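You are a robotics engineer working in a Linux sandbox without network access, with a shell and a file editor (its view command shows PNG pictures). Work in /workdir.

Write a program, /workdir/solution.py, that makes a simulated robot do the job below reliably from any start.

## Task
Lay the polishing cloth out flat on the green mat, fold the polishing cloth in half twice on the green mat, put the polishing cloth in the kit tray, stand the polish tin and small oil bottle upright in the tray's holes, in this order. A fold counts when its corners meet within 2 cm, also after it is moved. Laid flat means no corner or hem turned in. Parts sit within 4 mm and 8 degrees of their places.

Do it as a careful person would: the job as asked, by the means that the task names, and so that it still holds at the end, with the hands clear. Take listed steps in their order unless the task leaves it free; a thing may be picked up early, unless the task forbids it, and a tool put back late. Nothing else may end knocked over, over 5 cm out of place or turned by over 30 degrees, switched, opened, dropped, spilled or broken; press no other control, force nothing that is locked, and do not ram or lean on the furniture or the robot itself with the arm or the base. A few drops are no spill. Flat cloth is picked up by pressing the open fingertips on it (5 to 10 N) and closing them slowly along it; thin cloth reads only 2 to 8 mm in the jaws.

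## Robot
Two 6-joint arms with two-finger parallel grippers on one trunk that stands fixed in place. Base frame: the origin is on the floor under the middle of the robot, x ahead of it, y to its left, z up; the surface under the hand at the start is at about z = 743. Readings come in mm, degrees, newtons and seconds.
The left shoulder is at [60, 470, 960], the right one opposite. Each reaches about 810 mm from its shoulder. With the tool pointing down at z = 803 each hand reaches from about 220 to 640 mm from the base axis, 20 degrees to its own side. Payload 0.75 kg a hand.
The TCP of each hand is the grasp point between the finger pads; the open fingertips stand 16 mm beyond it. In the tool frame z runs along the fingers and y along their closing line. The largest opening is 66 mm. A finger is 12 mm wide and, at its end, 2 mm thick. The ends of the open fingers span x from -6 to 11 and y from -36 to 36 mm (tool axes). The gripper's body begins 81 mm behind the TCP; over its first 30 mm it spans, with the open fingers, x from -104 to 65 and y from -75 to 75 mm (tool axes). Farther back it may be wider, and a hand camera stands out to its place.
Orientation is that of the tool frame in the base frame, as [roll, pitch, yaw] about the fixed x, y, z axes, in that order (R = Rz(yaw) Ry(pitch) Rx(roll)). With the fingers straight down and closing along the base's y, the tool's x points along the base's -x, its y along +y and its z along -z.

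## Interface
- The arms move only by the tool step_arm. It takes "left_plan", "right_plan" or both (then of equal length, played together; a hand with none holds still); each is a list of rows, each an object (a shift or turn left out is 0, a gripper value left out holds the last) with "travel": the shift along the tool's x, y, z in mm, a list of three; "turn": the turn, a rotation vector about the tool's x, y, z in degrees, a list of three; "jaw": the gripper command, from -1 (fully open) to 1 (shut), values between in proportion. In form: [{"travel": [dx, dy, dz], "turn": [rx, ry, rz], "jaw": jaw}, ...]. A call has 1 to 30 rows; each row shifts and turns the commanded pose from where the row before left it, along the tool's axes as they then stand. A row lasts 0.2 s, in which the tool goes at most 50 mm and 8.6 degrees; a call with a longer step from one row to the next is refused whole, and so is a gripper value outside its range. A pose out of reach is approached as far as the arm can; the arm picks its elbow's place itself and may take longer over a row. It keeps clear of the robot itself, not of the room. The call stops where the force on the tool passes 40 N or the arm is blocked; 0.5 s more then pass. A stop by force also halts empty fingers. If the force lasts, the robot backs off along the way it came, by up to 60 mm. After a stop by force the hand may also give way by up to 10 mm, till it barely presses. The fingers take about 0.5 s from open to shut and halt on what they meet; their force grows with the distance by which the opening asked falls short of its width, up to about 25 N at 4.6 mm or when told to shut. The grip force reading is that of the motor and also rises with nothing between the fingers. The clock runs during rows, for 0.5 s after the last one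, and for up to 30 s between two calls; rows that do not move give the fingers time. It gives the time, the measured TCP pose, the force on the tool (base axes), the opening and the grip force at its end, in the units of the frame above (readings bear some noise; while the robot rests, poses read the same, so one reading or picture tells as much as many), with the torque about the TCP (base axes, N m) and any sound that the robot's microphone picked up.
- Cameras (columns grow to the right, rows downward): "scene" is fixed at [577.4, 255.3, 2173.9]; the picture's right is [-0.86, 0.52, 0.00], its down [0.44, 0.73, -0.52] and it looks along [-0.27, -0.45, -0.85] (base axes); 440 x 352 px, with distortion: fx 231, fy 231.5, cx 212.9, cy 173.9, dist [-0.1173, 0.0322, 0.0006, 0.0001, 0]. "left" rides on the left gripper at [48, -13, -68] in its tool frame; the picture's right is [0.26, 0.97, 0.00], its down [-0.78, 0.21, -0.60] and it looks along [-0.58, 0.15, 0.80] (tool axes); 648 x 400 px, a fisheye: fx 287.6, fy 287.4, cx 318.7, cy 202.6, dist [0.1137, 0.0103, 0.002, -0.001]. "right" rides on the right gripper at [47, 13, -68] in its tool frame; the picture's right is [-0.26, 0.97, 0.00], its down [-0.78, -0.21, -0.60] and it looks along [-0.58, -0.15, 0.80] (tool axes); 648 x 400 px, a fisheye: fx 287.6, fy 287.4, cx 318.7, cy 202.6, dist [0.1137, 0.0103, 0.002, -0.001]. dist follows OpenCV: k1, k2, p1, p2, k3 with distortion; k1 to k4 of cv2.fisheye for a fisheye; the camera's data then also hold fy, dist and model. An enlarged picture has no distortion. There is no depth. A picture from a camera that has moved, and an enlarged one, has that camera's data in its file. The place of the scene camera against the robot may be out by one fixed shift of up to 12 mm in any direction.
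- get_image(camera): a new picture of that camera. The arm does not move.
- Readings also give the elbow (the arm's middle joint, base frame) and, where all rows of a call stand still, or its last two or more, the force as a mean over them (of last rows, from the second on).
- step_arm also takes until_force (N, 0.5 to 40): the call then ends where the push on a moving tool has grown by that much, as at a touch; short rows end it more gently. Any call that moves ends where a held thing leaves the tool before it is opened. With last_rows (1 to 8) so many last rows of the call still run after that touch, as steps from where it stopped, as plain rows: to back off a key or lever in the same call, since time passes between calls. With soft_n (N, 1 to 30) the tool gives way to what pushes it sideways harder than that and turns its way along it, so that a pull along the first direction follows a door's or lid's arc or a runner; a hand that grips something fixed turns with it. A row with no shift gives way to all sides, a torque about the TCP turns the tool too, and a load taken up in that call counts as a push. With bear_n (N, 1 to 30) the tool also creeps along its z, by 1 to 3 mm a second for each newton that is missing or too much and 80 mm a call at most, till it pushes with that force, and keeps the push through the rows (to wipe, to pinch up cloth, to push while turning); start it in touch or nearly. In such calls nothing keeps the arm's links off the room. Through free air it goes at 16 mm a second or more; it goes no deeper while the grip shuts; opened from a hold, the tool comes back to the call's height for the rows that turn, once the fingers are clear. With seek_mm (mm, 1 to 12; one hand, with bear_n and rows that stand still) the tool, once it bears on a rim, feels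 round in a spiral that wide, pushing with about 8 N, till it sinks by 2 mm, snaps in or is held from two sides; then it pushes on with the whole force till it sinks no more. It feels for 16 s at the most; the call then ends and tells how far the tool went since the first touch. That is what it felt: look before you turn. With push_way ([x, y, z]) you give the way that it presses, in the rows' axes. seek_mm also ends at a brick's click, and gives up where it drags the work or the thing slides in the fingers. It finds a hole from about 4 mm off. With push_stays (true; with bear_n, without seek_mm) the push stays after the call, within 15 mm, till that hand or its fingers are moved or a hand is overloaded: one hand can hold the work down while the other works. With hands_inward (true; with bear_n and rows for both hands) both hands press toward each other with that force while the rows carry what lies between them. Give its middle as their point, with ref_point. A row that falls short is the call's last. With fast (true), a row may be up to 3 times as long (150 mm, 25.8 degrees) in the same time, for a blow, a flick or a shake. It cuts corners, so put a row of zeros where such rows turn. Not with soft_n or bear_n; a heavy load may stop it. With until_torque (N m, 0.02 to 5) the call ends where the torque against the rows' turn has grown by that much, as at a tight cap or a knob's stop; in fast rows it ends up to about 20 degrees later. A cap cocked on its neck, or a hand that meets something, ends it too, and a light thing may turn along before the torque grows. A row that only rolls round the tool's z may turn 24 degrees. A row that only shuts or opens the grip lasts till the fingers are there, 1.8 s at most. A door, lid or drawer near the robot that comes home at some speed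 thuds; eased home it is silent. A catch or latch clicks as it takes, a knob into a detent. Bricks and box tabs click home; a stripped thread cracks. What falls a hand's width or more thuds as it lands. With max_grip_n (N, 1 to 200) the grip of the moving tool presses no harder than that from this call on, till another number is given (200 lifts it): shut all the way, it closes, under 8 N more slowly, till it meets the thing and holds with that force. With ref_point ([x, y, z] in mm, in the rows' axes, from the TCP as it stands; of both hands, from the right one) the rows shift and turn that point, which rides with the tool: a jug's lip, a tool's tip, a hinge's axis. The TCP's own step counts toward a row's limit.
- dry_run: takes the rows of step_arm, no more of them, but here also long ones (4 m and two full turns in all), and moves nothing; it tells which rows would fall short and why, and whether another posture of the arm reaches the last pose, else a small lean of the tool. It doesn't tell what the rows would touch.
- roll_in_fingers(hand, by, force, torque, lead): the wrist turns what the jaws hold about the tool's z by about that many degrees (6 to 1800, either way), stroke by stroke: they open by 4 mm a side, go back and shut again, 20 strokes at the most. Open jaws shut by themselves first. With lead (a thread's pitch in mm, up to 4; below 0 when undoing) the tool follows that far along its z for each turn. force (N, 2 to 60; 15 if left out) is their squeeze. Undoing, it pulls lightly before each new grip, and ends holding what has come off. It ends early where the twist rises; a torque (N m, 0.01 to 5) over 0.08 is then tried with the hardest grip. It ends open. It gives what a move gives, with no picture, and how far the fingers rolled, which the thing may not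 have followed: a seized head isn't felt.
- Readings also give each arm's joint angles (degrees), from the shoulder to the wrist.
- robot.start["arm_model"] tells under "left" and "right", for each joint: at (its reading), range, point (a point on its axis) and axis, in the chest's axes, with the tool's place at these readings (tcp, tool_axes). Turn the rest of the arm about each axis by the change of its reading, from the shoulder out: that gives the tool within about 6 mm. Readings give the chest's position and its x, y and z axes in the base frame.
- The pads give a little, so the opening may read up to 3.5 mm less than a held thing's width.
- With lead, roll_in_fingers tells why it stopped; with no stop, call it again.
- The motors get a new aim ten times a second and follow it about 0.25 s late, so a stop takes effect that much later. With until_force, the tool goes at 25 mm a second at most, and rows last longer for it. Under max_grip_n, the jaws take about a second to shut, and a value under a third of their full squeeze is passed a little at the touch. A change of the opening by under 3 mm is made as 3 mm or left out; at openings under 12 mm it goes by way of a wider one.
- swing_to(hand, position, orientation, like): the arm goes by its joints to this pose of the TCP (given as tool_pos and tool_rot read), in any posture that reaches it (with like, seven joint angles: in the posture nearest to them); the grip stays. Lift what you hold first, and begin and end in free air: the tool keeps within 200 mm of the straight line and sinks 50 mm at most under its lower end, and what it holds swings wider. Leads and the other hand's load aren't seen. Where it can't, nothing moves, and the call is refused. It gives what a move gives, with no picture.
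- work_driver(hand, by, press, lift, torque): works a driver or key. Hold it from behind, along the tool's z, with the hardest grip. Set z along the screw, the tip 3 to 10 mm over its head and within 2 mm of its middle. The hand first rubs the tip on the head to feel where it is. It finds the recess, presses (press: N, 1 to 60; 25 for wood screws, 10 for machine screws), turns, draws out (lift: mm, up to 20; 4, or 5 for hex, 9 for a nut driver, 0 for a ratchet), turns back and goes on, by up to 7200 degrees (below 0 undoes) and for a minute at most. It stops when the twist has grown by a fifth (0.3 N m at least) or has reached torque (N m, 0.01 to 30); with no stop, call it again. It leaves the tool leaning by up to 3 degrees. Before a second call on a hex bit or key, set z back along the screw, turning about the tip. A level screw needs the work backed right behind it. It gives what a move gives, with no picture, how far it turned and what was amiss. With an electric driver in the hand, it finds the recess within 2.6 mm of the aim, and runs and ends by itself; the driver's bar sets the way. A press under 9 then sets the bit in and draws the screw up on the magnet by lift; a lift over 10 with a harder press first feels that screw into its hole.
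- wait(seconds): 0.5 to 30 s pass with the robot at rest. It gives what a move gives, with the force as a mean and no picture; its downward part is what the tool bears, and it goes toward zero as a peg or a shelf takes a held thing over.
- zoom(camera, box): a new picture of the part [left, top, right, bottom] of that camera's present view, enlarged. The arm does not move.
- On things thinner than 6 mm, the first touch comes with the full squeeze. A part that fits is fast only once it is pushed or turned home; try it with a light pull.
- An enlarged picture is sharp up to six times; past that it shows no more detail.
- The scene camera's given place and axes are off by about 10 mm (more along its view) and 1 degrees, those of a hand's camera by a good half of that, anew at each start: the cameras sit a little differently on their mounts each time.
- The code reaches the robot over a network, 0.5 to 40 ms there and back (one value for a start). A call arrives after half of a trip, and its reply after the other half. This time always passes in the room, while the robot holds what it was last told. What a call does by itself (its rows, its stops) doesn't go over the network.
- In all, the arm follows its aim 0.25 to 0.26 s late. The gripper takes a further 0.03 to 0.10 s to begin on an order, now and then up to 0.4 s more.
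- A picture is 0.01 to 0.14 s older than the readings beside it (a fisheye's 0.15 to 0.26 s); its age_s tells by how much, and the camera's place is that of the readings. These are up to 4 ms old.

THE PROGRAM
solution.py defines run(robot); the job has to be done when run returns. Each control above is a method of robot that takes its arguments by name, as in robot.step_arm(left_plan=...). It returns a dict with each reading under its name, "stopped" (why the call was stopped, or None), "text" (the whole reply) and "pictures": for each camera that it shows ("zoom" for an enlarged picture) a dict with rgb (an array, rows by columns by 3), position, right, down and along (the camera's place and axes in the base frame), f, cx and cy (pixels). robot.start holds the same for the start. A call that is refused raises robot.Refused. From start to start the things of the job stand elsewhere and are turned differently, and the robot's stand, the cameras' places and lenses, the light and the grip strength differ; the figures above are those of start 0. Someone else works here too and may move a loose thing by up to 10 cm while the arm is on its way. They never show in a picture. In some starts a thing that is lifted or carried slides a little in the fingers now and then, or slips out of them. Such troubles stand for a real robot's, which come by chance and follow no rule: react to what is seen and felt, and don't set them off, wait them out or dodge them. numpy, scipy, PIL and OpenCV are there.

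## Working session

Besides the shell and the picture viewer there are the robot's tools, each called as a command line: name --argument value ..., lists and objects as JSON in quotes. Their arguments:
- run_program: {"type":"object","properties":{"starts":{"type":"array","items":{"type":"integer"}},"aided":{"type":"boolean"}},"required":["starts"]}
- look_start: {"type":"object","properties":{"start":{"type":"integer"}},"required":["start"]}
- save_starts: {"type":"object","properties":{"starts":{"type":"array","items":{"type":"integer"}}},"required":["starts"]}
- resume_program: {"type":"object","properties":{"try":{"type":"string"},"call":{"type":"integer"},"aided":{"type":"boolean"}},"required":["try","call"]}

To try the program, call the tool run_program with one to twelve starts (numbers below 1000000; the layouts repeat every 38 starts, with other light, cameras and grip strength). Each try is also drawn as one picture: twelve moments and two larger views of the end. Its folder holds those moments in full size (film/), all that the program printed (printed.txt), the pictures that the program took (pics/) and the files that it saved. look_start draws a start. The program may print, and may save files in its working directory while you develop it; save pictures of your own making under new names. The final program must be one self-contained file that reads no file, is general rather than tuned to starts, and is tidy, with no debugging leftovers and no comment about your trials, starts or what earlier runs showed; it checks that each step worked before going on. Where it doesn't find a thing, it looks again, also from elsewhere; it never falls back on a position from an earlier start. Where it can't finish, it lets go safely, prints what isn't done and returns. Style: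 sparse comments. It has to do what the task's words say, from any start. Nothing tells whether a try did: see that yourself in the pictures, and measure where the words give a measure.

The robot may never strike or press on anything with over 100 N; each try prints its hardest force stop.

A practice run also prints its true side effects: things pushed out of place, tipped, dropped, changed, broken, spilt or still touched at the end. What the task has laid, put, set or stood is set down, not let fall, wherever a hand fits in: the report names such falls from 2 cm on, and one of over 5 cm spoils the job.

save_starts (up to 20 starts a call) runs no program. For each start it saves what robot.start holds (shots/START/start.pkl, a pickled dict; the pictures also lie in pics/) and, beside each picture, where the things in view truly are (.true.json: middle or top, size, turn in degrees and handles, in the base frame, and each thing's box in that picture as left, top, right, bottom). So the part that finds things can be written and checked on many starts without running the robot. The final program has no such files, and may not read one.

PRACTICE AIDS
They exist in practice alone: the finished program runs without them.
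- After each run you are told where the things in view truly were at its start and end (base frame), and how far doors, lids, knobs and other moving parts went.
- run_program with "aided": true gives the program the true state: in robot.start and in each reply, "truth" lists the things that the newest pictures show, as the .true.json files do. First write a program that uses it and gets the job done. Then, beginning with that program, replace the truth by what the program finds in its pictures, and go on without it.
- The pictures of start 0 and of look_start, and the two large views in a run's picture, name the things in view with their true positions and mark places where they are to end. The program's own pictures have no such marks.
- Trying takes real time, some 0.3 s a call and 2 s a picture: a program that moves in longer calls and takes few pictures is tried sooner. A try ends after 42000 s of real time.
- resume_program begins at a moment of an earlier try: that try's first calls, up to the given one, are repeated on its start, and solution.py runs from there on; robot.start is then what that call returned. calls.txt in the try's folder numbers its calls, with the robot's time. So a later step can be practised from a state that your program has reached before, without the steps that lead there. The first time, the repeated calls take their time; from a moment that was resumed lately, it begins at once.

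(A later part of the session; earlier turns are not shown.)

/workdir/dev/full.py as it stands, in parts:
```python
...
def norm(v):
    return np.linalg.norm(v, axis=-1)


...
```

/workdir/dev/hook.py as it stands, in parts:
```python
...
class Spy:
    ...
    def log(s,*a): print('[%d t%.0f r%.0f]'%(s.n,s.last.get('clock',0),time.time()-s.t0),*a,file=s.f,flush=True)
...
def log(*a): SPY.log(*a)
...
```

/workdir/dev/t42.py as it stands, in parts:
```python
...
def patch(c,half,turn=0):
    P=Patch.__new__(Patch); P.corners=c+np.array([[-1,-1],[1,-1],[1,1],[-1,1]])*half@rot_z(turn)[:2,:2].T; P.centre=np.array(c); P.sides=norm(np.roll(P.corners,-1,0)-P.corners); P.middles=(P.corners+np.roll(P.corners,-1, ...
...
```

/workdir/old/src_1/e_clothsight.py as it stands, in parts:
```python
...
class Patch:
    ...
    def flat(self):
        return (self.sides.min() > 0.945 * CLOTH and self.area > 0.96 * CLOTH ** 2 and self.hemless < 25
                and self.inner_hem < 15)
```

run_program --starts '[10,7,20,3,11,21,26,0,13,14,8,9]' --aided true

```text
start 10: the program ran to its end; ended at 257 s after 168 calls; force stops 0; side effects: none; picture: runs/071_start10/film.png
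truly, at the start (base frame, mm): polishing cloth middle [373.0, -40.0, 757.0], its own corners [[345.0, 59.0, 753.0], [378.0, -47.0, 744.0], [452.0, -190.0, 747.0], [308.0, 12.0, 744.0]], 27% lying open; green mat top [393.0, -19.0, 743.0], turned -90.0 degrees; kit tray top [314.0, -404.0, 745.0], turned -90.0 degrees; polish tin middle [247.0, 307.0, 754.0], turned 86.0 degrees; small oil bottle middle [528.0, 299.0, 777.0], turned 171.0 degrees; kit tray middle [353.0, -404.0, 755.0], turned -90.0 degrees
truly, at the end (base frame, mm): polishing cloth middle [314.0, -397.0, 748.0], its own corners [[238.0, -317.0, 746.0], [242.0, -321.0, 756.0], [245.0, -308.0, 760.0], [254.0, -318.0, 747.0]], 26% lying open; green mat top [393.0, -19.0, 743.0], turned -90.0 degrees; kit tray top [314.0, -404.0, 745.0], turned -90.0 degrees; polish tin middle [247.0, 307.0, 754.0], turned 86.0 degrees; small oil bottle middle [528.0, 299.0, 777.0], turned 171.0 degrees; kit tray middle [353.0, -404.0, 755.0], turned -90.0 degrees; teal dowel middle [302.0, -749.0, 783.0], turned -90.0 degrees; teal dowel middle [340.0, -749.0, 783.0], turned -90.0 degrees

start 7: the program ran to its end; ended at 269 s after 185 calls; force stops 0; side effects: none; picture: runs/071_start7/film.png
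truly, at the start (base frame, mm): polishing cloth middle [419.0, -140.0, 759.0], its own corners [[383.0, -40.0, 744.0], [418.0, -135.0, 744.0], [520.0, -235.0, 744.0], [349.0, -121.0, 744.0]], 27% lying open; green mat top [393.0, -69.0, 743.0], turned -90.0 degrees; kit tray top [314.0, -454.0, 745.0], turned -90.0 degrees; polish tin middle [251.0, 242.0, 754.0], turned 137.0 degrees; small oil bottle middle [504.0, 246.0, 777.0], turned 69.0 degrees; kit tray middle [353.0, -454.0, 755.0], turned -90.0 degrees
truly, at the end (base frame, mm): polishing cloth middle [432.0, -2.0, 748.0], its own corners [[486.0, 96.0, 744.0], [510.0, 71.0, 748.0], [534.0, 55.0, 744.0], [508.0, 68.0, 746.0]], 29% lying open; green mat top [393.0, -69.0, 743.0], turned -90.0 degrees; kit tray top [314.0, -454.0, 745.0], turned -90.0 degrees; polish tin middle [251.0, 242.0, 754.0], turned 137.0 degrees; small oil bottle middle [504.0, 246.0, 777.0], turned 69.0 degrees; four-slot shelf middle [383.0, 630.0, 746.0], turned -90.0 degrees; sample fob middle [554.0, 569.0, 760.0], turned -90.0 degrees; three-slot shelf middle [473.0, 630.0, 746.0], turned -90.0 degrees; yellow sample disc middle [602.0, 581.0, 773.0], turned -90.0 degrees; sample fob middle [554.0, 616.0, 760.0], turned -90.0 degrees; red sample disc middle [602.0, 639.0, 773.0], turned -90.0 degrees; sample holder middle [578.0, 640.0, 748.0], turned -90.0 degrees
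EXC Failure('the kit tray was not found')

start 20: the program ran to its end; ended at 286 s after 188 calls; force stops 0; side effects: none; picture: runs/071_start20/film.png
truly, at the start (base frame, mm): polishing cloth middle [432.0, 46.0, 760.0], its own corners [[352.0, 112.0, 744.0], [425.0, 29.0, 744.0], [572.0, 14.0, 744.0], [357.0, 48.0, 753.0]], 21% lying open; green mat top [443.0, 81.0, 743.0], turned -90.0 degrees; kit tray top [364.0, -304.0, 745.0], turned -90.0 degrees; polish tin middle [618.0, 404.0, 754.0], turned -167.0 degrees; small oil bottle middle [300.0, 378.0, 777.0], turned -22.0 degrees; kit tray middle [403.0, -304.0, 755.0], turned -90.0 degrees
truly, at the end (base frame, mm): polishing cloth middle [371.0, -296.0, 749.0], its own corners [[473.0, -267.0, 758.0], [432.0, -212.0, 746.0], [439.0, -200.0, 749.0], [457.0, -220.0, 748.0]], 29% lying open; green mat top [443.0, 81.0, 743.0], turned -90.0 degrees; kit tray top [364.0, -304.0, 745.0], turned -90.0 degrees; polish tin middle [618.0, 404.0, 754.0], turned -167.0 degrees; small oil bottle middle [300.0, 378.0, 777.0], turned -22.0 degrees; kit tray middle [403.0, -304.0, 755.0], turned -90.0 degrees; teal dowel middle [352.0, -649.0, 783.0], turned -90.0 degrees; teal dowel middle [390.0, -649.0, 783.0], turned -90.0 degrees; teal dowel middle [428.0, -649.0, 783.0], turned -90.0 degrees

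start 3: the program ran to its end; ended at 254 s after 168 calls; force stops 0; side effects: none; picture: runs/071_start3/film.png
truly, at the start (base frame, mm): polishing cloth middle [380.0, 110.0, 761.0], its own corners [[317.0, 189.0, 744.0], [388.0, 115.0, 744.0], [488.0, 10.0, 744.0], [319.0, 130.0, 748.0]], 21% lying open; green mat top [443.0, 131.0, 743.0], turned -90.0 degrees; kit tray top [364.0, -254.0, 745.0], turned -90.0 degrees; polish tin middle [497.0, 422.0, 754.0], turned 90.0 degrees; small oil bottle middle [262.0, 423.0, 777.0], turned -114.0 degrees; kit tray middle [403.0, -254.0, 755.0], turned -90.0 degrees
truly, at the end (base frame, mm): polishing cloth middle [366.0, -249.0, 749.0], its own corners [[456.0, -191.0, 748.0], [426.0, -160.0, 746.0], [450.0, -167.0, 746.0], [447.0, -178.0, 751.0]], 27% lying open; green mat top [443.0, 131.0, 743.0], turned -90.0 degrees; kit tray top [364.0, -254.0, 745.0], turned -90.0 degrees; polish tin middle [497.0, 422.0, 754.0], turned 90.0 degrees; small oil bottle middle [262.0, 423.0, 777.0], turned -114.0 degrees; kit tray middle [403.0, -254.0, 755.0], turned -90.0 degrees; teal dowel middle [352.0, -599.0, 783.0], turned -90.0 degrees; teal dowel middle [390.0, -599.0, 783.0], turned -90.0 degrees; teal dowel middle [428.0, -599.0, 783.0], turned -90.0 degrees; teal dowel middle [466.0, -599.0, 783.0], turned -90.0 degrees; dowel holder middle [428.0, -599.0, 751.0], turned -90.0 degrees; teal dowel middle [504.0, -599.0, 783.0], turned -90.0 degrees

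start 11: the program ran to its end; ended at 261 s after 174 calls; force stops 0; side effects: none; picture: runs/071_start11/film.png
truly, at the start (base frame, mm): polishing cloth middle [401.0, -46.0, 757.0], its own corners [[327.0, 48.0, 744.0], [412.0, -49.0, 744.0], [512.0, -138.0, 744.0], [331.0, -57.0, 744.0]], 27% lying open; green mat top [393.0, 31.0, 743.0], turned -90.0 degrees; kit tray top [314.0, -354.0, 745.0], turned -90.0 degrees; polish tin middle [355.0, 324.0, 754.0], turned 81.0 degrees; small oil bottle middle [434.0, 327.0, 777.0], turned 94.0 degrees; kit tray middle [353.0, -354.0, 755.0], turned -90.0 degrees
truly, at the end (base frame, mm): polishing cloth middle [322.0, -355.0, 749.0], its own corners [[410.0, -291.0, 751.0], [391.0, -279.0, 746.0], [403.0, -275.0, 746.0], [392.0, -279.0, 757.0]], 26% lying open; green mat top [393.0, 31.0, 743.0], turned -90.0 degrees; kit tray top [314.0, -354.0, 745.0], turned -90.0 degrees; polish tin middle [355.0, 324.0, 754.0], turned 81.0 degrees; small oil bottle middle [434.0, 327.0, 777.0], turned 94.0 degrees; kit tray middle [353.0, -354.0, 755.0], turned -90.0 degrees; teal dowel middle [302.0, -699.0, 783.0], turned -90.0 degrees; teal dowel middle [340.0, -699.0, 783.0], turned -90.0 degrees; teal dowel middle [378.0, -699.0, 783.0], turned -90.0 degrees; four-slot shelf middle [383.0, 730.0, 746.0], turned -90.0 degrees; teal dowel middle [416.0, -699.0, 783.0], turned -90.0 degrees

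start 21: the program ran to its end; ended at 340 s after 222 calls; force stops 0; side effects: none; picture: runs/071_start21/film.png
truly, at the start (base frame, mm): polishing cloth middle [471.0, -24.0, 758.0], its own corners [[387.0, 30.0, 744.0], [482.0, -38.0, 744.0], [614.0, -57.0, 756.0], [391.0, -19.0, 745.0]], 24% lying open; green mat top [443.0, -69.0, 743.0], turned -90.0 degrees; kit tray top [364.0, -454.0, 745.0], turned -90.0 degrees; polish tin middle [392.0, 234.0, 754.0], turned -136.0 degrees; small oil bottle middle [477.0, 231.0, 777.0], turned 65.0 degrees; kit tray middle [403.0, -454.0, 755.0], turned -90.0 degrees
truly, at the end (base frame, mm): polishing cloth middle [374.0, -451.0, 750.0], its own corners [[334.0, -345.0, 755.0], [306.0, -375.0, 746.0], [295.0, -373.0, 746.0], [317.0, -370.0, 755.0]], 28% lying open; green mat top [443.0, -69.0, 743.0], turned -90.0 degrees; kit tray top [364.0, -454.0, 745.0], turned -90.0 degrees; polish tin middle [392.0, 234.0, 754.0], turned -136.0 degrees; small oil bottle middle [477.0, 231.0, 777.0], turned 65.0 degrees; kit tray middle [403.0, -454.0, 755.0], turned -90.0 degrees; four-slot shelf middle [433.0, 630.0, 746.0], turned -90.0 degrees; teal dowel middle [352.0, -799.0, 783.0], turned -90.0 degrees; three-slot shelf middle [523.0, 630.0, 746.0], turned -90.0 degrees; sample fob middle [604.0, 570.0, 760.0], turned -90.0 degrees; teal dowel middle [390.0, -799.0, 783.0], turned -90.0 degrees; teal dowel middle [428.0, -799.0, 783.0], turned -90.0 degrees; teal dowel middle [466.0, -799.0, 783.0], turned -90.0 degrees; dowel holder middle [428.0, -799.0, 751.0], turned -90.0 degrees; yellow sample disc middle [652.0, 581.0, 773.0], turned -90.0 degrees; teal dowel middle [504.0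, -799.0, 783.0], turned -90.0 degrees

start 26: the program ran to its end; ended at 260 s after 172 calls; force stops 0; side effects: none; picture: runs/071_start26/film.png
truly, at the start (base frame, mm): polishing cloth middle [347.0, 136.0, 759.0], its own corners [[265.0, 191.0, 744.0], [342.0, 139.0, 744.0], [487.0, 90.0, 744.0], [275.0, 114.0, 744.0]], 27% lying open; green mat top [393.0, 131.0, 743.0], turned -90.0 degrees; kit tray top [314.0, -254.0, 745.0], turned -90.0 degrees; polish tin middle [280.0, 436.0, 754.0], turned 155.0 degrees; small oil bottle middle [506.0, 416.0, 777.0], turned 86.0 degrees; kit tray middle [353.0, -254.0, 755.0], turned -90.0 degrees
truly, at the end (base frame, mm): polishing cloth middle [312.0, -244.0, 749.0], its own corners [[401.0, -175.0, 746.0], [394.0, -175.0, 750.0], [386.0, -163.0, 749.0], [371.0, -158.0, 751.0]], 27% lying open; green mat top [393.0, 131.0, 743.0], turned -90.0 degrees; kit tray top [314.0, -254.0, 745.0], turned -90.0 degrees; polish tin middle [280.0, 436.0, 754.0], turned 155.0 degrees; small oil bottle middle [506.0, 416.0, 777.0], turned 86.0 degrees; kit tray middle [353.0, -254.0, 755.0], turned -90.0 degrees; teal dowel middle [302.0, -599.0, 783.0], turned -90.0 degrees; teal dowel middle [340.0, -599.0, 783.0], turned -90.0 degrees; teal dowel middle [378.0, -599.0, 783.0], turned -90.0 degrees; teal dowel middle [416.0, -599.0, 783.0], turned -90.0 degrees; dowel holder middle [378.0, -599.0, 751.0], turned -90.0 degrees; teal dowel middle [454.0, -599.0, 783.0], turned -90.0 degrees

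start 0: the program ran to its end; ended at 350 s after 225 calls; force stops 0; side effects: none; picture: runs/071_start0/film.png
truly, at the start (base frame, mm): polishing cloth middle [527.0, -31.0, 758.0], its own corners [[487.0, 74.0, 751.0], [524.0, -35.0, 744.0], [611.0, -105.0, 747.0], [472.0, 26.0, 749.0]], 24% lying open; green mat top [493.0, -19.0, 743.0], turned -90.0 degrees; kit tray top [414.0, -404.0, 745.0], turned -90.0 degrees; polish tin middle [313.0, 280.0, 754.0], turned -92.0 degrees; small oil bottle middle [448.0, 271.0, 777.0], turned 172.0 degrees; kit tray middle [453.0, -404.0, 755.0], turned -90.0 degrees
truly, at the end (base frame, mm): polishing cloth middle [425.0, -404.0, 750.0], its own corners [[359.0, -318.0, 746.0], [349.0, -327.0, 746.0], [340.0, -326.0, 746.0], [390.0, -299.0, 747.0]], 28% lying open; green mat top [493.0, -19.0, 743.0], turned -90.0 degrees; kit tray top [414.0, -404.0, 745.0], turned -90.0 degrees; polish tin middle [313.0, 280.0, 754.0], turned -92.0 degrees; small oil bottle middle [448.0, 271.0, 777.0], turned 172.0 degrees; kit tray middle [453.0, -404.0, 755.0], turned -90.0 degrees; four-slot shelf middle [483.0, 680.0, 746.0], turned -90.0 degrees; teal dowel middle [402.0, -749.0, 783.0], turned -90.0 degrees; teal dowel middle [440.0, -749.0, 783.0], turned -90.0 degrees; teal dowel middle [478.0, -749.0, 783.0], turned -90.0 degrees; teal dowel middle [516.0, -749.0, 783.0], turned -90.0 degrees

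start 13: the program ran to its end; ended at 266 s after 186 calls; force stops 0; side effects: none; picture: runs/071_start13/film.png
truly, at the start (base frame, mm): polishing cloth middle [407.0, -146.0, 760.0], its own corners [[326.0, -82.0, 744.0], [421.0, -142.0, 744.0], [540.0, -179.0, 744.0], [332.0, -149.0, 744.0]], 22% lying open; green mat top [393.0, -69.0, 743.0], turned -90.0 degrees; kit tray top [314.0, -454.0, 745.0], turned -90.0 degrees; polish tin middle [275.0, 218.0, 754.0], turned -99.0 degrees; small oil bottle middle [470.0, 242.0, 777.0], turned -6.0 degrees; kit tray middle [353.0, -454.0, 755.0], turned -90.0 degrees; teak offcut middle [768.0, -429.0, 751.0], turned -102.0 degrees
truly, at the end (base frame, mm): polishing cloth middle [425.0, 1.0, 747.0], its own corners [[502.0, 78.0, 744.0], [488.0, 85.0, 754.0], [509.0, 77.0, 753.0], [505.0, 73.0, 745.0]], 26% lying open; green mat top [393.0, -69.0, 743.0], turned -90.0 degrees; kit tray top [314.0, -454.0, 745.0], turned -90.0 degrees; polish tin middle [275.0, 218.0, 754.0], turned -99.0 degrees; small oil bottle middle [470.0, 242.0, 777.0], turned -6.0 degrees; four-slot shelf middle [383.0, 630.0, 746.0], turned -90.0 degrees; sample fob middle [554.0, 570.0, 760.0], turned -90.0 degrees; three-slot shelf middle [473.0, 630.0, 746.0], turned -90.0 degrees; yellow sample disc middle [602.0, 581.0, 773.0], turned -90.0 degrees; sample fob middle [554.0, 617.0, 760.0], turned -90.0 degrees; red sample disc middle [602.0, 639.0, 773.0], turned -90.0 degrees; sample holder middle [578.0, 640.0, 748.0], turned -90.0 degrees
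EXC Failure('the kit tray was not found')

start 14: the program ran to its end; ended at 278 s after 179 calls; force stops 0; side effects: none; picture: runs/071_start14/film.png
truly, at the start (base frame, mm): polishing cloth middle [422.0, -79.0, 758.0], its own corners [[333.0, -19.0, 744.0], [397.0, -102.0, 744.0], [575.0, -129.0, 744.0], [355.0, -93.0, 744.0]], 25% lying open; green mat top [393.0, -19.0, 743.0], turned -90.0 degrees; kit tray top [314.0, -404.0, 745.0], turned -90.0 degrees; polish tin middle [271.0, 295.0, 754.0], turned -60.0 degrees; small oil bottle middle [562.0, 282.0, 777.0], turned 4.0 degrees; kit tray middle [353.0, -404.0, 755.0], turned -90.0 degrees
truly, at the end (base frame, mm): polishing cloth middle [326.0, -411.0, 749.0], its own corners [[255.0, -327.0, 746.0], [265.0, -328.0, 756.0], [265.0, -315.0, 753.0], [267.0, -321.0, 746.0]], 26% lying open; green mat top [393.0, -19.0, 743.0], turned -90.0 degrees; kit tray top [314.0, -404.0, 745.0], turned -90.0 degrees; polish tin middle [271.0, 295.0, 754.0], turned -60.0 degrees; small oil bottle middle [562.0, 282.0, 777.0], turned 4.0 degrees; kit tray middle [353.0, -404.0, 755.0], turned -90.0 degrees; four-slot shelf middle [383.0, 680.0, 746.0], turned -90.0 degrees; three-slot shelf middle [473.0, 680.0, 746.0], turned -90.0 degrees; teal dowel middle [302.0, -749.0, 783.0], turned -90.0 degrees; teal dowel middle [340.0, -749.0, 783.0], turned -90.0 degrees

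start 8: the program ran to its end; ended at 274 s after 189 calls; force stops 0; side effects: none; picture: runs/071_start8/film.png
truly, at the start (base frame, mm): polishing cloth middle [484.0, -50.0, 760.0], its own corners [[455.0, 39.0, 744.0], [505.0, -62.0, 744.0], [557.0, -161.0, 744.0], [366.0, -62.0, 744.0]], 26% lying open; green mat top [443.0, 31.0, 743.0], turned -90.0 degrees; kit tray top [364.0, -354.0, 745.0], turned -90.0 degrees; polish tin middle [623.0, 334.0, 754.0], turned 159.0 degrees; small oil bottle middle [382.0, 341.0, 777.0], turned 97.0 degrees; kit tray middle [403.0, -354.0, 755.0], turned -90.0 degrees
truly, at the end (base frame, mm): polishing cloth middle [368.0, -358.0, 749.0], its own corners [[466.0, -310.0, 756.0], [447.0, -287.0, 746.0], [453.0, -284.0, 747.0], [424.0, -258.0, 746.0]], 28% lying open; green mat top [443.0, 31.0, 743.0], turned -90.0 degrees; kit tray top [364.0, -354.0, 745.0], turned -90.0 degrees; polish tin middle [623.0, 334.0, 754.0], turned 159.0 degrees; small oil bottle middle [382.0, 341.0, 777.0], turned 97.0 degrees; kit tray middle [403.0, -354.0, 755.0], turned -90.0 degrees; teal dowel middle [352.0, -699.0, 783.0], turned -90.0 degrees; teal dowel middle [390.0, -699.0, 783.0], turned -90.0 degrees

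start 9: the program ran to its end; ended at 435 s after 248 calls; force stops 0; side effects: none; picture: runs/071_start9/film.png
truly, at the start (base frame, mm): polishing cloth middle [453.0, 56.0, 759.0], its own corners [[372.0, 121.0, 744.0], [456.0, 43.0, 744.0], [599.0, 23.0, 753.0], [383.0, 73.0, 768.0]], 25% lying open; green mat top [443.0, 31.0, 743.0], turned -90.0 degrees; kit tray top [364.0, -354.0, 745.0], turned -90.0 degrees; polish tin middle [422.0, 354.0, 754.0], turned -35.0 degrees; small oil bottle middle [260.0, 338.0, 777.0], turned 52.0 degrees; kit tray middle [403.0, -354.0, 755.0], turned -90.0 degrees
truly, at the end (base frame, mm): polishing cloth middle [457.0, -14.0, 745.0], its own corners [[617.0, 152.0, 744.0], [621.0, -164.0, 751.0], [298.0, -178.0, 746.0], [290.0, 138.0, 753.0]], 98% lying open; green mat top [443.0, 31.0, 743.0], turned -90.0 degrees; kit tray top [364.0, -354.0, 745.0], turned -90.0 degrees; polish tin middle [422.0, 354.0, 754.0], turned -35.0 degrees; small oil bottle middle [260.0, 338.0, 777.0], turned 52.0 degrees; kit tray middle [403.0, -354.0, 755.0], turned -90.0 degrees
EXC Failure('the polishing cloth could not be laid flat')
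```

```bash
cd /workdir/dev; cat > t64.py <<'E'
# fold analysis from the logs: t64.py 'RUN*' [h: with hangs]
import sys,glob,re,os,ast,numpy as np
n_=lambda v:np.linalg.norm(v,axis=-1); u_=lambda v:v/n_(v); P=lambda v:np.array([-v[1],v[0]])
f=lambda A:' '.join(','.join('%d'%round(x) for x in r) for r in A)
for d in sorted(sum([glob.glob('/workdir/runs/'+p) for p in sys.argv[1].split(',')],[])):
    stage=0; flat=None; o=[]; ev=None; hang=None
    for l in open(d+'/log.txt'):
        m=re.match(r'\[(\d+) t(\d+) r\d+\] (\w+) ?(.*)',l)
        if not m: continue
        n,t,k,r=m.groups(); T=re.search(r'\[\[.*\]\]',r)
        if k in('lay_out','trail'): ev=None
        if k=='hang': hang=np.array(ast.literal_eval(T[0]))
        if k in('fold','pack'): ev=k
        if k=='patch' and T:
            C=np.array(ast.literal_eval(T[0]),float); D=n_(C[:,None]-C)
            if ev is None: flat=C; continue
            if D.max()>250:
                if flat is None: continue
                x=flat[:,:2]-flat[:,:2].mean(0); idx=[np.argmax(x@w) for w in([-1,1],[1,1],[-1,-1],[1,-1])] # nearL farL nearR farR
                F=flat[idx]; sh=(F[1]+F[3]-F[0]-F[2])[:2]/2@u_((F[0]+F[1]-F[2]-F[3])[:2])
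                S=C[idx]; b=u_((S[0]+S[1]-S[2]-S[3])[:2]); R=np.array([-P(b),b])
                o.append('\n  sh%d z%s STRIP %s z%s'%(round(sh),f([F[:,2]]),f((S[1::2]-S[::2])[:,:2]@R.T),f([S[:,2]])))
                if len(sys.argv)>2: o.append('H '+f(hang[idx]))
                near=int(S[2,0]<S[0,0]); order=[idx[2*near],idx[2*near+1],idx[2-2*near],idx[3-2*near]]; order=[order[1],order[0],order[2],order[3]]; side=1-2*near
            else:
                if flat is None: order=[0,1,2,3]; side=1
                Q=C[order]; Q[:,:2]-=np.median(Q[:,:2],0)
                if ev=='pack': Q[:,:2]=np.c_[Q[:,1],-Q[:,0]]; Q[:,2]-=2
                Q[:,1]*=side; o.append('%s[%d] %s'%('| PACKED' if ev=='pack' else '| PACKET',D.max(),f(Q)))
                if len(sys.argv)>2 and ev=='fold': o.append('H '+f(hang[order]*[1,side,1]))
            ev=0 if ev else None
    print(os.path.basename(d)[9:]+':',*[x.strip('\n') if i==0 else x for i,x in enumerate(o)])
E
python3 t64.py '071*'; python3 sp.py '071*' | sed 's/ fold .*//' 
```

```text
0:   sh-11 z3,3,7,1 STRIP 1,-1 21,1 z1,5,1,1 | PACKET[48] -13,4,1 -2,-4,1 21,-31,1 2,14,1 | PACKED[56] -5,5,1 4,-5,1 23,-36,2 -4,14,1
10:   sh22 z1,3,1,2 STRIP 13,17 -3,10 z3,7,3,4 | PACKET[19] -1,6,1 1,-10,2 10,-2,15 -3,2,13 | PACKED[18] 0,6,1 0,-10,2 10,-2,15 -4,2,11
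11:   sh17 z1,4,1,2 STRIP 7,2 -23,-2 z8,11,9,4 | PACKET[22] -6,-6,1 6,6,1 6,-6,11 -6,14,5 | PACKED[23] 0,-6,1 4,6,1 0,-6,12 -12,12,6
13:   sh11 z5,2,5,2 STRIP 7,1 -11,4 z1,2,7,4 | PACKET[22] -2,0,1 2,-4,2 6,0,10 -16,8,11
14:   sh19 z2,2,6,1 STRIP 10,9 -16,1 z5,8,1,5 | PACKET[19] -2,8,1 0,-10,1 14,0,2 0,0,8 | PACKED[17] -3,10,1 3,-2,1 9,0,8 -4,0,11
20:   sh11 z1,3,2,3 STRIP 2,-4 -21,-1 z2,4,5,4 | PACKET[43] 2,-20,1 18,-10,1 -2,10,3 -14,20,2 | PACKED[75] 4,-16,1 16,-9,4 -4,9,3 -51,25,13
21:   sh-19 z11,3,7,1 STRIP 3,-5 14,-20 z2,6,3,1 | PACKET[41] -12,6,1 24,-14,7 -6,-6,6 6,14,2 | PACKED[48] -4,6,1 26,-22,10 2,-6,10 -2,16,1
26:   sh-16 z1,3,8,2 STRIP -8,1 19,1 z2,5,1,1 | PACKET[36] -10,10,1 8,-22,5 2,-4,3 -2,4,4 | PACKED[34] -6,11,1 11,-19,6 6,-4,4 -6,4,5
3:   sh12 z5,1,1,1 STRIP 6,-5 -26,-4 z3,3,4,5 | PACKET[38] 6,-25,1 0,0,1 0,0,5 -12,8,4 | PACKED[43] 12,-22,1 6,2,1 -6,-2,6 -18,8,3
7:   sh15 z3,1,2,1 STRIP 28,-9 -19,-8 z1,1,1,2 | PACKET[63] -23,26,1 -1,-2,3 25,-14,1 1,2,5
8:   sh10 z5,4,1,2 STRIP 69,18 -25,-10 z2,2,7,2 | PACKET[54] -2,-4,1 2,4,2 26,-24,1 -6,18,7 | PACKED[67] -2,-3,1 2,3,2 28,-26,1 -24,16,11
9:
0: <34 a0.24> p11[1.1 1.8] lay128/143 <73 a0.55> p21[1.5 1.3] lay228/245 <125 a1.00 u0.6> p11[1.8 2.2]
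10: <34 a0.27> p11[1.6 1.6] lay296/299 <71 a0.98 u0.8> p11[1.6 1.3]
11: <34 a0.28> p11[1.9 1.6] lay264/255 <69 a0.98 u0.9> p11[1.6 1.9]
13: <34 a0.23> p22[1.7 1.4] layFAIL268/279 <77 a0.98 u0.5> p11[1.4 1.4]
14: <34 a0.26> p12[1.5 1.7] lay288/282 <83 a0.99 u0.5> p11[1.7 2.3]
20: <34 a0.21> p12[1.6 1.2] lay284/298 <71 a0.99 u0.4> p11[1.6 2.0]
21: <38 a0.24> p11[2.3 1.6] lay140/151 <77 a0.56> p21[1.4 1.7] lay268/289 <121 a0.99 u1.0> p11[1.9 1.9]
26: <38 a0.27> p21[1.4 1.6] lay272/245 <68 a0.99 u0.6> p11[1.5 1.9]
3: <38 a0.21> p11[1.3 1.8] lay260/293 <77 a0.99 u0.5> p11[1.8 1.8]
7: <38 a0.27> p22[1.1 1.5] lay276/260 <75 a0.98 u0.5> p11[1.5 2.3]
8: <38 a0.28> p21[1.6 1.6] lay268/259 <97 a0.99 u0.5> p11[1.9 1.9]
9: <38 a0.24> p11[1.6 1.8] lay156/171 <91 a0.67> p22[1.3 1.8] lay276/279 <128 a1.00 u1.2> p21[1.6 1.8] lay264/263 <151 a1.00 u1.3> p21[1.6 1.6] lay264/265 <185 a1.01 u1.3> p11[1.6 1.6] lay260/266 <208 a1.00 u1.1> p21[1.6 1.8] lay264/264 <230 a1.00 u1.2> p21[1.6 1.6] lay240/225 devmod.Failure: the polishing cloth could not be laid flat t435
```

```bash
cd /workdir/dev; cat t62.py; python3 t64.py '071*' h | cut -c1-330 | sed 's/| PACKED.*//'
```

```text
# shear of flats from fitted edges
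from off import *
import re
for run in sorted(sum([glob.glob('/workdir/runs/'+p) for p in sys.argv[1].split(',')],[])):
    run=os.path.basename(run); F=files(run,'zoom'); o=[]
    for l in open('/workdir/runs/%s/log.txt'%run):
        m=re.match(r'\[(\d+) .*\] patch u([\d.]+)',l)
        if m and float(m[2])<2.2:
            n=int(m[1]); V=[load(f) for f in [f for f in F if int(os.path.basename(f)[:4])<=n][-2:]]; T=truth(V[1])
            if T is None: continue
            P=Patch([ClothMap(v,T.mean(0)) for v in V]); C=P.corners[[np.argmin(norm(P.corners-t[:2])) for t in T]]
            o.append('n%d%d s%+d (%d)'%(*sorted(np.argsort(T[:,0])[:2]),(norm(C[0]-C[2])-norm(C[1]-C[3]))/1.414,P.sides.mean()))
        elif m: o.append('.')
    print(run.replace('start',''),*o)
0:   sh-11 z3,3,7,1 STRIP 1,-1 21,1 z1,5,1,1 H 19,156,-150 24,156,-140 1,-164,-139 28,-167,-148 | PACKET[48] -13,4,1 -2,-4,1 21,-31,1 2,14,1 H -20,70,-141 -5,67,-146 16,36,-165 23,78,-145 
10:   sh22 z1,3,1,2 STRIP 13,17 -3,10 z3,7,3,4 H 6,152,-142 33,168,-144 -1,-166,-155 15,-152,-143 | PACKET[19] -1,6,1 1,-10,2 10,-2,15 -3,2,13 H 4,82,-143 14,68,-134 28,79,-144 38,77,-123 
11:   sh17 z1,4,1,2 STRIP 7,2 -23,-2 z8,11,9,4 H 5,153,-147 8,155,-146 14,-151,-159 17,-157,-129 | PACKET[22] -6,-6,1 6,6,1 6,-6,11 -6,14,5 H -18,66,-142 -5,82,-145 13,71,-143 11,86,-134 
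13:   sh11 z5,2,5,2 STRIP 7,1 -11,4 z1,2,7,4 H -23,154,-149 -12,159,-153 -7,-166,-150 15,-162,-135 | PACKET[22] -2,0,1 2,-4,2 6,0,10 -16,8,11 H 2,77,-149 6,73,-148 9,76,-149 21,72,-133
14:   sh19 z2,2,6,1 STRIP 10,9 -16,1 z5,8,1,5 H -9,151,-142 3,160,-148 1,-164,-153 15,-165,-134 | PACKET[19] -2,8,1 0,-10,1 14,0,2 0,0,8 H -3,75,-150 1,57,-151 10,66,-160 14,66,-142 
20:   sh11 z1,3,2,3 STRIP 2,-4 -21,-1 z2,4,5,4 H -14,156,-154 6,152,-152 31,-158,-155 35,-156,-128 | PACKET[43] 2,-20,1 18,-10,1 -2,10,3 -14,20,2 H -11,49,-158 10,59,-169 12,78,-144 12,90,-129 
21:   sh-19 z11,3,7,1 STRIP 3,-5 14,-20 z2,6,3,1 H 0,166,-146 26,159,-141 0,-145,-146 30,-165,-147 | PACKET[41] -12,6,1 24,-14,7 -6,-6,6 6,14,2 H -5,62,-144 8,34,-170 15,48,-140 20,61,-148 
26:   sh-16 z1,3,8,2 STRIP -8,1 19,1 z2,5,1,1 H 8,157,-151 22,156,-136 -34,-157,-129 -27,-161,-144 | PACKET[36] -10,10,1 8,-22,5 2,-4,3 -2,4,4 H -5,85,-143 14,56,-154 16,73,-144 21,77,-137 
3:   sh12 z5,1,1,1 STRIP 6,-5 -26,-4 z3,3,4,5 H -22,159,-148 -10,157,-145 -4,-154,-167 6,-162,-133 | PACKET[38] 6,-25,1 0,0,1 0,0,5 -12,8,4 H -1,51,-158 2,76,-150 8,72,-140 9,82,-130 
7:   sh15 z3,1,2,1 STRIP 28,-9 -19,-8 z1,1,1,2 H -26,158,-137 -8,151,-159 -1,-160,-152 16,-168,-132 | PACKET[63] -23,26,1 -1,-2,3 25,-14,1 1,2,5 H 14,85,-136 12,61,-148 3,46,-173 16,64,-145
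8:   sh10 z5,4,1,2 STRIP 69,18 -25,-10 z2,2,7,2 H -21,169,-132 -5,161,-148 11,-146,-166 16,-160,-138 | PACKET[54] -2,-4,1 2,4,2 26,-24,1 -6,18,7 H -16,61,-147 -8,75,-140 -5,29,-156 18,89,-128 
9:
```

```bash
cd /workdir/dev; cat > q.py <<'E'
import sys,glob,re,os,ast,numpy as np
for d in sorted(sum([glob.glob('/workdir/runs/'+p) for p in sys.argv[1].split(',')],[])):
    o=[]
    for l in open(d+'/log.txt'):
        if 'CHECKPOINT flat' in l: break
        m=re.match(r'\[(\d+) t(\d+) r\d+\] patch.* a(\d\.\d+).*(\[\[.*\]\])',l)
        if '] lay_out' in l: o.append('L')
        if m and float(m[3])>.95:
            C=np.array(ast.literal_eval(m[4]),float); D=np.linalg.norm(C[:,None]-C,axis=-1); near=np.argsort(C[:,0])[:2]
            o.append('(n%d%d d %d %d s %d %d %d %d)'%(*sorted(near),D[0,2],D[1,3],D[0,1],D[1,2],D[2,3],D[3,0]))
    print(os.path.basename(d),*o)
E
cp q.py t65.py; python3 q.py '071*,068_start1,068_start18,068_start0'
```

```text
068_start0 L L L (n12 d 459 433 s 325 310 313 313)
068_start1 L L (n03 d 428 424 s 312 316 308 269) L (n12 d 459 414 s 316 309 306 306) L (n12 d 461 427 s 325 320 308 305) L (n12 d 458 430 s 324 320 307 306) L L
068_start18 L L L L L (n03 d 449 428 s 322 323 290 306) L
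071_start0 L L (n03 d 463 448 s 323 318 325 323)
071_start10 L (n23 d 465 434 s 319 322 313 318)
071_start11 L (n23 d 462 438 s 318 322 312 322)
071_start13 L (n23 d 461 445 s 320 315 320 327)
071_start14 L (n23 d 462 435 s 321 318 313 318)
071_start20 L (n23 d 463 447 s 318 323 319 327)
071_start21 L L (n03 d 458 432 s 316 322 315 305)
071_start26 L (n23 d 461 439 s 320 319 317 319)
071_start3 L (n23 d 462 446 s 319 323 317 326)
071_start7 L (n23 d 463 442 s 319 318 320 325)
071_start8 L (n23 d 461 446 s 316 323 319 326)
071_start9 L L (n23 d 461 450 s 318 320 324 328) L (n23 d 459 451 s 320 321 320 327) L (n23 d 462 453 s 320 322 325 328) L (n23 d 461 454 s 322 324 320 328) L (n23 d 461 447 s 321 324 314 327) L
```

```bash
cd /workdir/dev; tail -n 30 e23.py e24.py e25.py e26.py | cut -c1-260; cd ../runs; for r in 05[5-9]* 06[0-3]*; do echo == $r; cut -c1-200 $r/printed.txt | head -6; done
```

```text
==> e23.py <==
@guarded
def run(robot):
    rig=begin(robot,'041_start10/ck_88.pkl'); W=ClothWork(rig); P=SPY.extra['P']
    W.CREASE_GAP,W.PRESS,W.CREASE_DEPTH=v=[(31,16,10),(36,10,10),(44,3,10),(44,20,10),(60,7,10),(22,20,6)][run_no()-45]
    C=[]; _f=W.find_edge
    def fe(*a): r=_f(*a); C.append(SPY.truth()); return r
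    W.find_edge=fe
    def carry(ways,*a):
        for h in ways: rig.look(h,False)
        print(v,gaps_(),(SPY.truth()-C[0])[:,:2].tolist())
    W.carry=carry
    W.fold(P,1)

==> e24.py <==
def crimp(k):
    T=SPY.truth(); return (int(652-norm(T[k]-T[k-1])-norm(T[k]-T[k-3])),int(T[k,2])) if T is not None else (99,0)
def slide(rig,h,pose,d,marks,z,press,gaps=None):
    arm=rig.arms[h]; P=lambda m,z:shifted(pose,at(m*d,z))
    rig.move({h:[P(marks[0],40),P(marks[0],22)]},70,{h:0},rest=1,close=True); rig.trim([h]); rig.move({h:P(marks[0],z)},30,close=True)
    if press: rig.jaws([h],[0,0],[press/2,press])
    M=np.concatenate([np.linspace(a,b,int(abs(b-a)/3)+2)[1:] for a,b in zip(marks,marks[1:])]+[[marks[-1]]*2])
    rig.follow({h:arm.solve(np.array([P(m,z) for m in M]))},None if gaps is None else {h:np.linspace(*gaps,len(M))},press)
    log('slid',(arm.pose-arm.target)[:3,3],arm.force)
    rig.move({h:P(marks[-1],60)},70,close=True)
def peek(rig,h,pose,c):
    rig.move({h:shifted(pose,60*UP)},70,{h:50},rest=2,close=True)
    rig.zoom(h,rig.look(h),ring_of(c,42))
@guarded
def run(robot):
    global SNAP
    SNAP=False
    rig=begin(robot); rig.calibrate(); true_things(rig); W=ClothWork(rig); W.TRIES=6
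    P=W.spread(); checkpoint(rig,'flat',P=P); T=SPY.truth(); todo=[k for k in (1,3) if crimp(k)[0]>15]
    for k in todo:
        i=np.argmin(norm(P.corners-T[k,:2])); c=P.corners[i]; d=unit(P.centre-c); h=rig.nearer(c)
        poses,costs=W.pinch_options(h,c+10*d,d,0,3,40,0)
        if not len(poses): print(k,'far'); continue
        pose=shifted(poses[np.argmin(costs)],at(-10*d,0)); rig.withdraw([OTHER[h]]); rig.swing({h:shifted(pose,60*UP)},{h:50}); peek(rig,h,pose,c+10*d); o=[crimp(k)]
        for name,a in (('sweep',([45,-10],3,0)),('out',([28,-4],0,2)),('open',([16,12],0,4,(0,34))),('inout',([14,34,12],0,3))):
            slide(rig,h,pose,d,*a); peek(rig,h,pose,c+10*d); o.append((name,*crimp(k)))
            if o[-1][1]<11: break
            n=ClothMap(rig.look(h),c).corner(c,P.inward[[i,i-1]],25)
            if n is not None: pose=shifted(pose,at(n-c,0)); o.append((n-c).round().tolist()); c=n
        print(k,h,*o)

==> e25.py <==
@guarded
def run(robot):
    global SNAP
    rig=begin(robot,'041_start10/ck_88.pkl'); W=ClothWork(rig); P=SPY.extra['P']; v=run_no()-54; SNAP=False; W.PRESS=5
    side = np.argmax(P.inward[:, 1])
    edges, ways = ({hand: values[side - 2 + SIDE[hand]] for hand in HANDS} for values in (P.middles, P.inward[:, None]))
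    _, poses = W.pair_option({hand: (edges[hand] + 10 * ways[hand][0], P.inward[side], 0, 1, 0, 0) for hand in HANDS})
    if v==1: del poses['right']
    W.pinch(poses, edges, ways, gap=60); L=rig.arms['left']; R0=L.target[:3,:3]; p=L.target[:3,3]
    def show(): rig.read(SPY.wait(seconds=1.5)); snap('',L.target[:3,3]-[0,0,100],(130,130,130)); print((SPY.truth()-L.pose[:3,3]).round().tolist(),gaps_())
    end=p[:2]+[-20,-20]; back=heading(45); start=end+270*back
    if v==0:
        first=W.bar; grips = {hand: rot_z(-first[3]) @ T[:3, :3] for hand, T in poses.items()}
        W.carry(bar_poses([(*first[:2],170,*first[3:]),(*end+150*back,250,135,first[4],0)],grips),90); show()
        rig.jaws(['right'],[14,20,20]); rig.move({'right':shifted(rig.arms['right'].target,[0,-40,50])},close=True); rig.withdraw(['right'])
        R=rot_z(-45)@rot_y(45)@R0; W.carry({'left':frame(at(start,245),R)},80)
    else:
        R=rot_z(-45)@rot_y(45)@R0
        W.carry({'left':[frame(p+[15,0,45],rot_y(20)@R0),frame(p+[60,0,110],rot_y(45)@R0),frame(p+[90,0,230],rot_y(45)@R0),frame(at(start,245),R)]},80)
    show(); pit=rot_vec(at(-35*perp(back),0))
    W.carry({'left':[frame(at(end+200*back,190),R),frame(at(end+45*back,32),pit@R),frame(at(end,14),pit@R)]},80)
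    SNAP=True; W.release(['left'],-back); W.extent=box_of(end+70,[110,110]); P=W.survey()

==> e26.py <==
def nudge(W,point,d,run=26):
    rig=W.rig; h=rig.nearer(point); arm=rig.arms[h]
    poses,costs=W.pinch_options(h,point,d,0,8,10,0); pose=poses[np.argmin(costs)]; P=lambda m,z:shifted(pose,at(m*d,z))
    rig.withdraw([OTHER[h]]); rig.swing({h:P(-run,60)},{h:0})
    rig.move({h:P(-run,16)},70,rest=1,close=True); rig.trim([h]); rig.move({h:P(-run,0)},30,close=True)
    rig.follow({h:arm.solve(np.array([P(m,0) for m in np.r_[np.linspace(-run,0,9),0,0]]))},None,1.5)
    log('slid',h,yt(pose),(arm.pose-arm.target)[:3,3],arm.force)
    rig.move({h:[P(-12,3),P(-20,60)]},60,close=True)
@guarded
def run(robot):
    rig=begin(robot,['044_start10/ck_117.pkl','051_start10/ck_118.pkl','052_start10/ck_116.pkl'][run_no()-61]); W=ClothWork(rig); P=SPY.extra['P']
    rig.look('right'); T=SPY.truth(); i=np.argmin(norm(P.corners-T[:,:2].mean(0))); ways=-P.inward[[i-2,i-3]]; ways[1]=perp(ways[0])*np.sign(perp(ways[0])@ways[1])
    c=((T[:,:2]@ways.T).max(0)-4)@ways; print(((T[:,:2]-c)@ways.T).round().tolist())
    for d,o in (ways,ways[::-1]):
        nudge(W,c+5*o,d,32); rig.look(rig.nearer(c),False); T=SPY.truth(); print(((T[:,:2]-c)@ways.T).round().tolist(),T[:,2],int(norm(T[:,None]-T).max()))
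    W.extent=box_of(P.centre,[100,100]); log('fold True'); W.survey()
== 055_start10
[[5.0, 26.0, -182.0], [49.0, -47.0, -181.0], [29.0, -52.0, -195.0], [25.0, 11.0, -178.0]] [3.0, 66.0]
== 056_start10
(0, 31, 4.0) [[89.0, 185.0, -117.0], [39.0, -30.0, -175.0], [-237.0, 41.0, -176.0], [30.0, 168.0, -145.0]] [3.3, 4.3] [0.5, 0.0]
== 057_start10
(0, 31, 2.5) [[-1.0, 165.0, -150.0], [11.0, -155.0, -151.0], [-10.0, -168.0, -152.0], [-15.0, 156.0, -150.0]] [2.9, 3.0] [2.7, 1.8]
== 058_start10
(0, 60, 4.0) [[-8.0, 118.0, -161.0], [3.0, -182.0, -136.0], [-51.0, -214.0, -117.0], [-151.0, 35.0, -162.0]] [4.2, 3.8] [0.1, 0.4]
== 059_start10
(1, 60, 8) [[121.0, 43.0, -119.0], [113.0, -38.0, -126.0], [150.0, 3.0, -132.0], [124.0, 14.0, -120.0]] [7.0, 8.4] [0.0, 0.4]
== 060_start10
(1, 60, 5.5) [[77.0, 23.0, -139.0], [70.0, -8.0, -136.0], [67.0, 7.0, -153.0], [64.0, 15.0, -148.0]] [5.5, 5.8] [1.7, 0.8]
== 061_start10
[[-13.0, -11.0], [4.0, -21.0], [-22.0, -10.0], [-24.0, 4.0]]
[[-7.0, -15.0], [9.0, -23.0], [-16.0, -12.0], [-15.0, 2.0]] [ 7.  2.  1. 10.] 35
[[-7.0, 0.0], [9.0, -9.0], [-16.0, 2.0], [-14.0, 18.0]] [ 7.  3.  1. 10.] 36
== 062_start10
[[-0.0, -13.0], [4.0, -3.0], [-17.0, 4.0], [3.0, -10.0]]
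[[-0.0, -13.0], [4.0, -3.0], [-13.0, 5.0], [3.0, -10.0]] [8. 2. 1. 3.] 23
[[-0.0, -11.0], [4.0, -2.0], [-15.0, 6.0], [3.0, -9.0]] [2. 1. 2. 1.] 23
== 063_start10
[[-19.0, 3.0], [4.0, -16.0], [-19.0, -12.0], [-15.0, 4.0]]
[[-15.0, 2.0], [4.0, -16.0], [-18.0, -11.0], [-13.0, 3.0]] [5. 1. 1. 3.] 26
[[-16.0, 3.0], [4.0, -13.0], [-17.0, -10.0], [-14.0, 5.0]] [5. 1. 1. 3.] 25
```

```bash
cd /workdir/old; sed -n '/    def fold(/,/    def pack/p' f_cloth_cornerfold.py; sed -n '/^def fit_end/,/^class/p' e_clothsight_063.py; grep -n "def " f_cloth_cornerfold.py | cut -c1-120 | tail -8
```

```text
    def fold(self, patch, axis, stacked=()):
        """Takes the two corners that lie against this axis, and lays them on the other two."""
        rig = self.rig
        side = np.argmax(patch.inward[:, axis])
        onward = patch.inward[side]
        ways = {hand: np.array([onward, -SIDE[hand] * perp(onward)]) for hand in HANDS}
        corners = dict(zip(HANDS, patch.corners[[side, side - 3]]))
        aims = {hand: (corners[hand] + [self.HEM_DEPTH, self.EAR] @ ways[hand], onward, 0, 1, 20) for hand in HANDS}
        for hand in stacked:
            aims[hand] = (*aims[hand][:3], 8, 10, self.STACK_ROLL)
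            aims[OTHER[hand]] = (corners[OTHER[hand]] + [self.HEM_DEPTH, self.CREASE_EAR] @ ways[OTHER[hand]], onward, 0, 1, 50)
        _, poses = self.pair_option(aims)
        if not poses or not self.pinch(poses, corners, ways, stacked):
            return False
        first = self.bar
        grips = {hand: rot_z(-first[3]) @ T[:3, :3] for hand, T in poses.items()}
        aside = (first[:2] - np.mean(list(corners.values()), 0)) @ perp(onward)
        crease = np.maximum(rig.front + self.CREASES, 22 - MAT_HALF)
        if axis:
            crease = first[:2] + onward * (crease[1] - first[1])
        else:
            crease, onward = np.array([crease[0], self.place[1]]), heading(-1)
        if not self.carry(bar_poses([*crease, 232, bearing(onward) + 90, first[4] - 1, 0], grips), 100):
            return False
        end = crease + 153 * onward
        for stage in (self.ARC[:3], self.ARC[3:]):
            end, onward = fit_end([ClothMap(rig.look(hand), end) for hand in HANDS], end, onward, patch.sides[side - 2])
            rows = [(*end + aside * perp(onward) - short * onward, z, bearing(onward) + 90, first[4] - 1, pitch) for short, z, pitch in stage]
            if not self.carry(bar_poses(rows, grips), 90):
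                return False
        rig.trim(HANDS)
        if not self.carry(bar_poses([*rows[-1][:2] + 10 * onward, 9 + 3 * len(stacked), *rows[-1][3:]], grips), 40, False):
            return False
        self.release(HANDS, 0.4 * onward)
        self.extent = box_of(end - CLOTH / 4 * onward, np.abs(onward) * CLOTH / 4 + np.abs(perp(onward)) * first[4] / 2 + 35)
        return True

    def pack(self, patch, tray):
def fit_end(sheets, middle, onward, width):
    """The middle and the outward way of the cloth's lying end, found from rough ones."""
    ring, normals = (np.vstack(parts) for parts in zip(*(sheet.edges() for sheet in sheets)))
    run = np.arange(8, 60, 4)
    edges = [(cKDTree(ring[normals @ inward > 0.8]), np.stack(np.broadcast_arrays(*points), 1)) for side in (-1, 1)
             for inward, points in ((-onward, (0, side * (width / 2 - 1.4 * run))), (-side * perp(onward), (-run, side * width / 2)))]

    def score(ends, step):
        axes = np.stack([heading(ends[:, 2]), heading(ends[:, 2] + 90)], 1)
        misses = np.hstack([tree.query(ends[:, None, :2] + points @ axes)[0] for tree, points in edges])
        return np.exp(-(misses / (step + 4)) ** 2).mean(1)

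    end, quality = climb(score, np.r_[middle, bearing(onward)], [1, 1, 60 / width], [16, 8, 4, 2, 1, 0.5])
    if quality < 0.25:
        raise Failure("the cloth's other end was not seen")
    return end[:2], heading(end[2])


class Spots:
190:    def hem_pinch(self, views, shunned):
216:    def lay_out(self, poses, edges, ways, grips, length):
243:    def corner_pinch(self, views, shunned):
258:    def trail(self, hand, pose, edge, ways, gap=PINCH_GAP):
266:    def unpack(self, point, tray):
275:    def spread(self):
296:    def fold(self, patch, axis, stacked=()):
333:    def pack(self, patch, tray):
```

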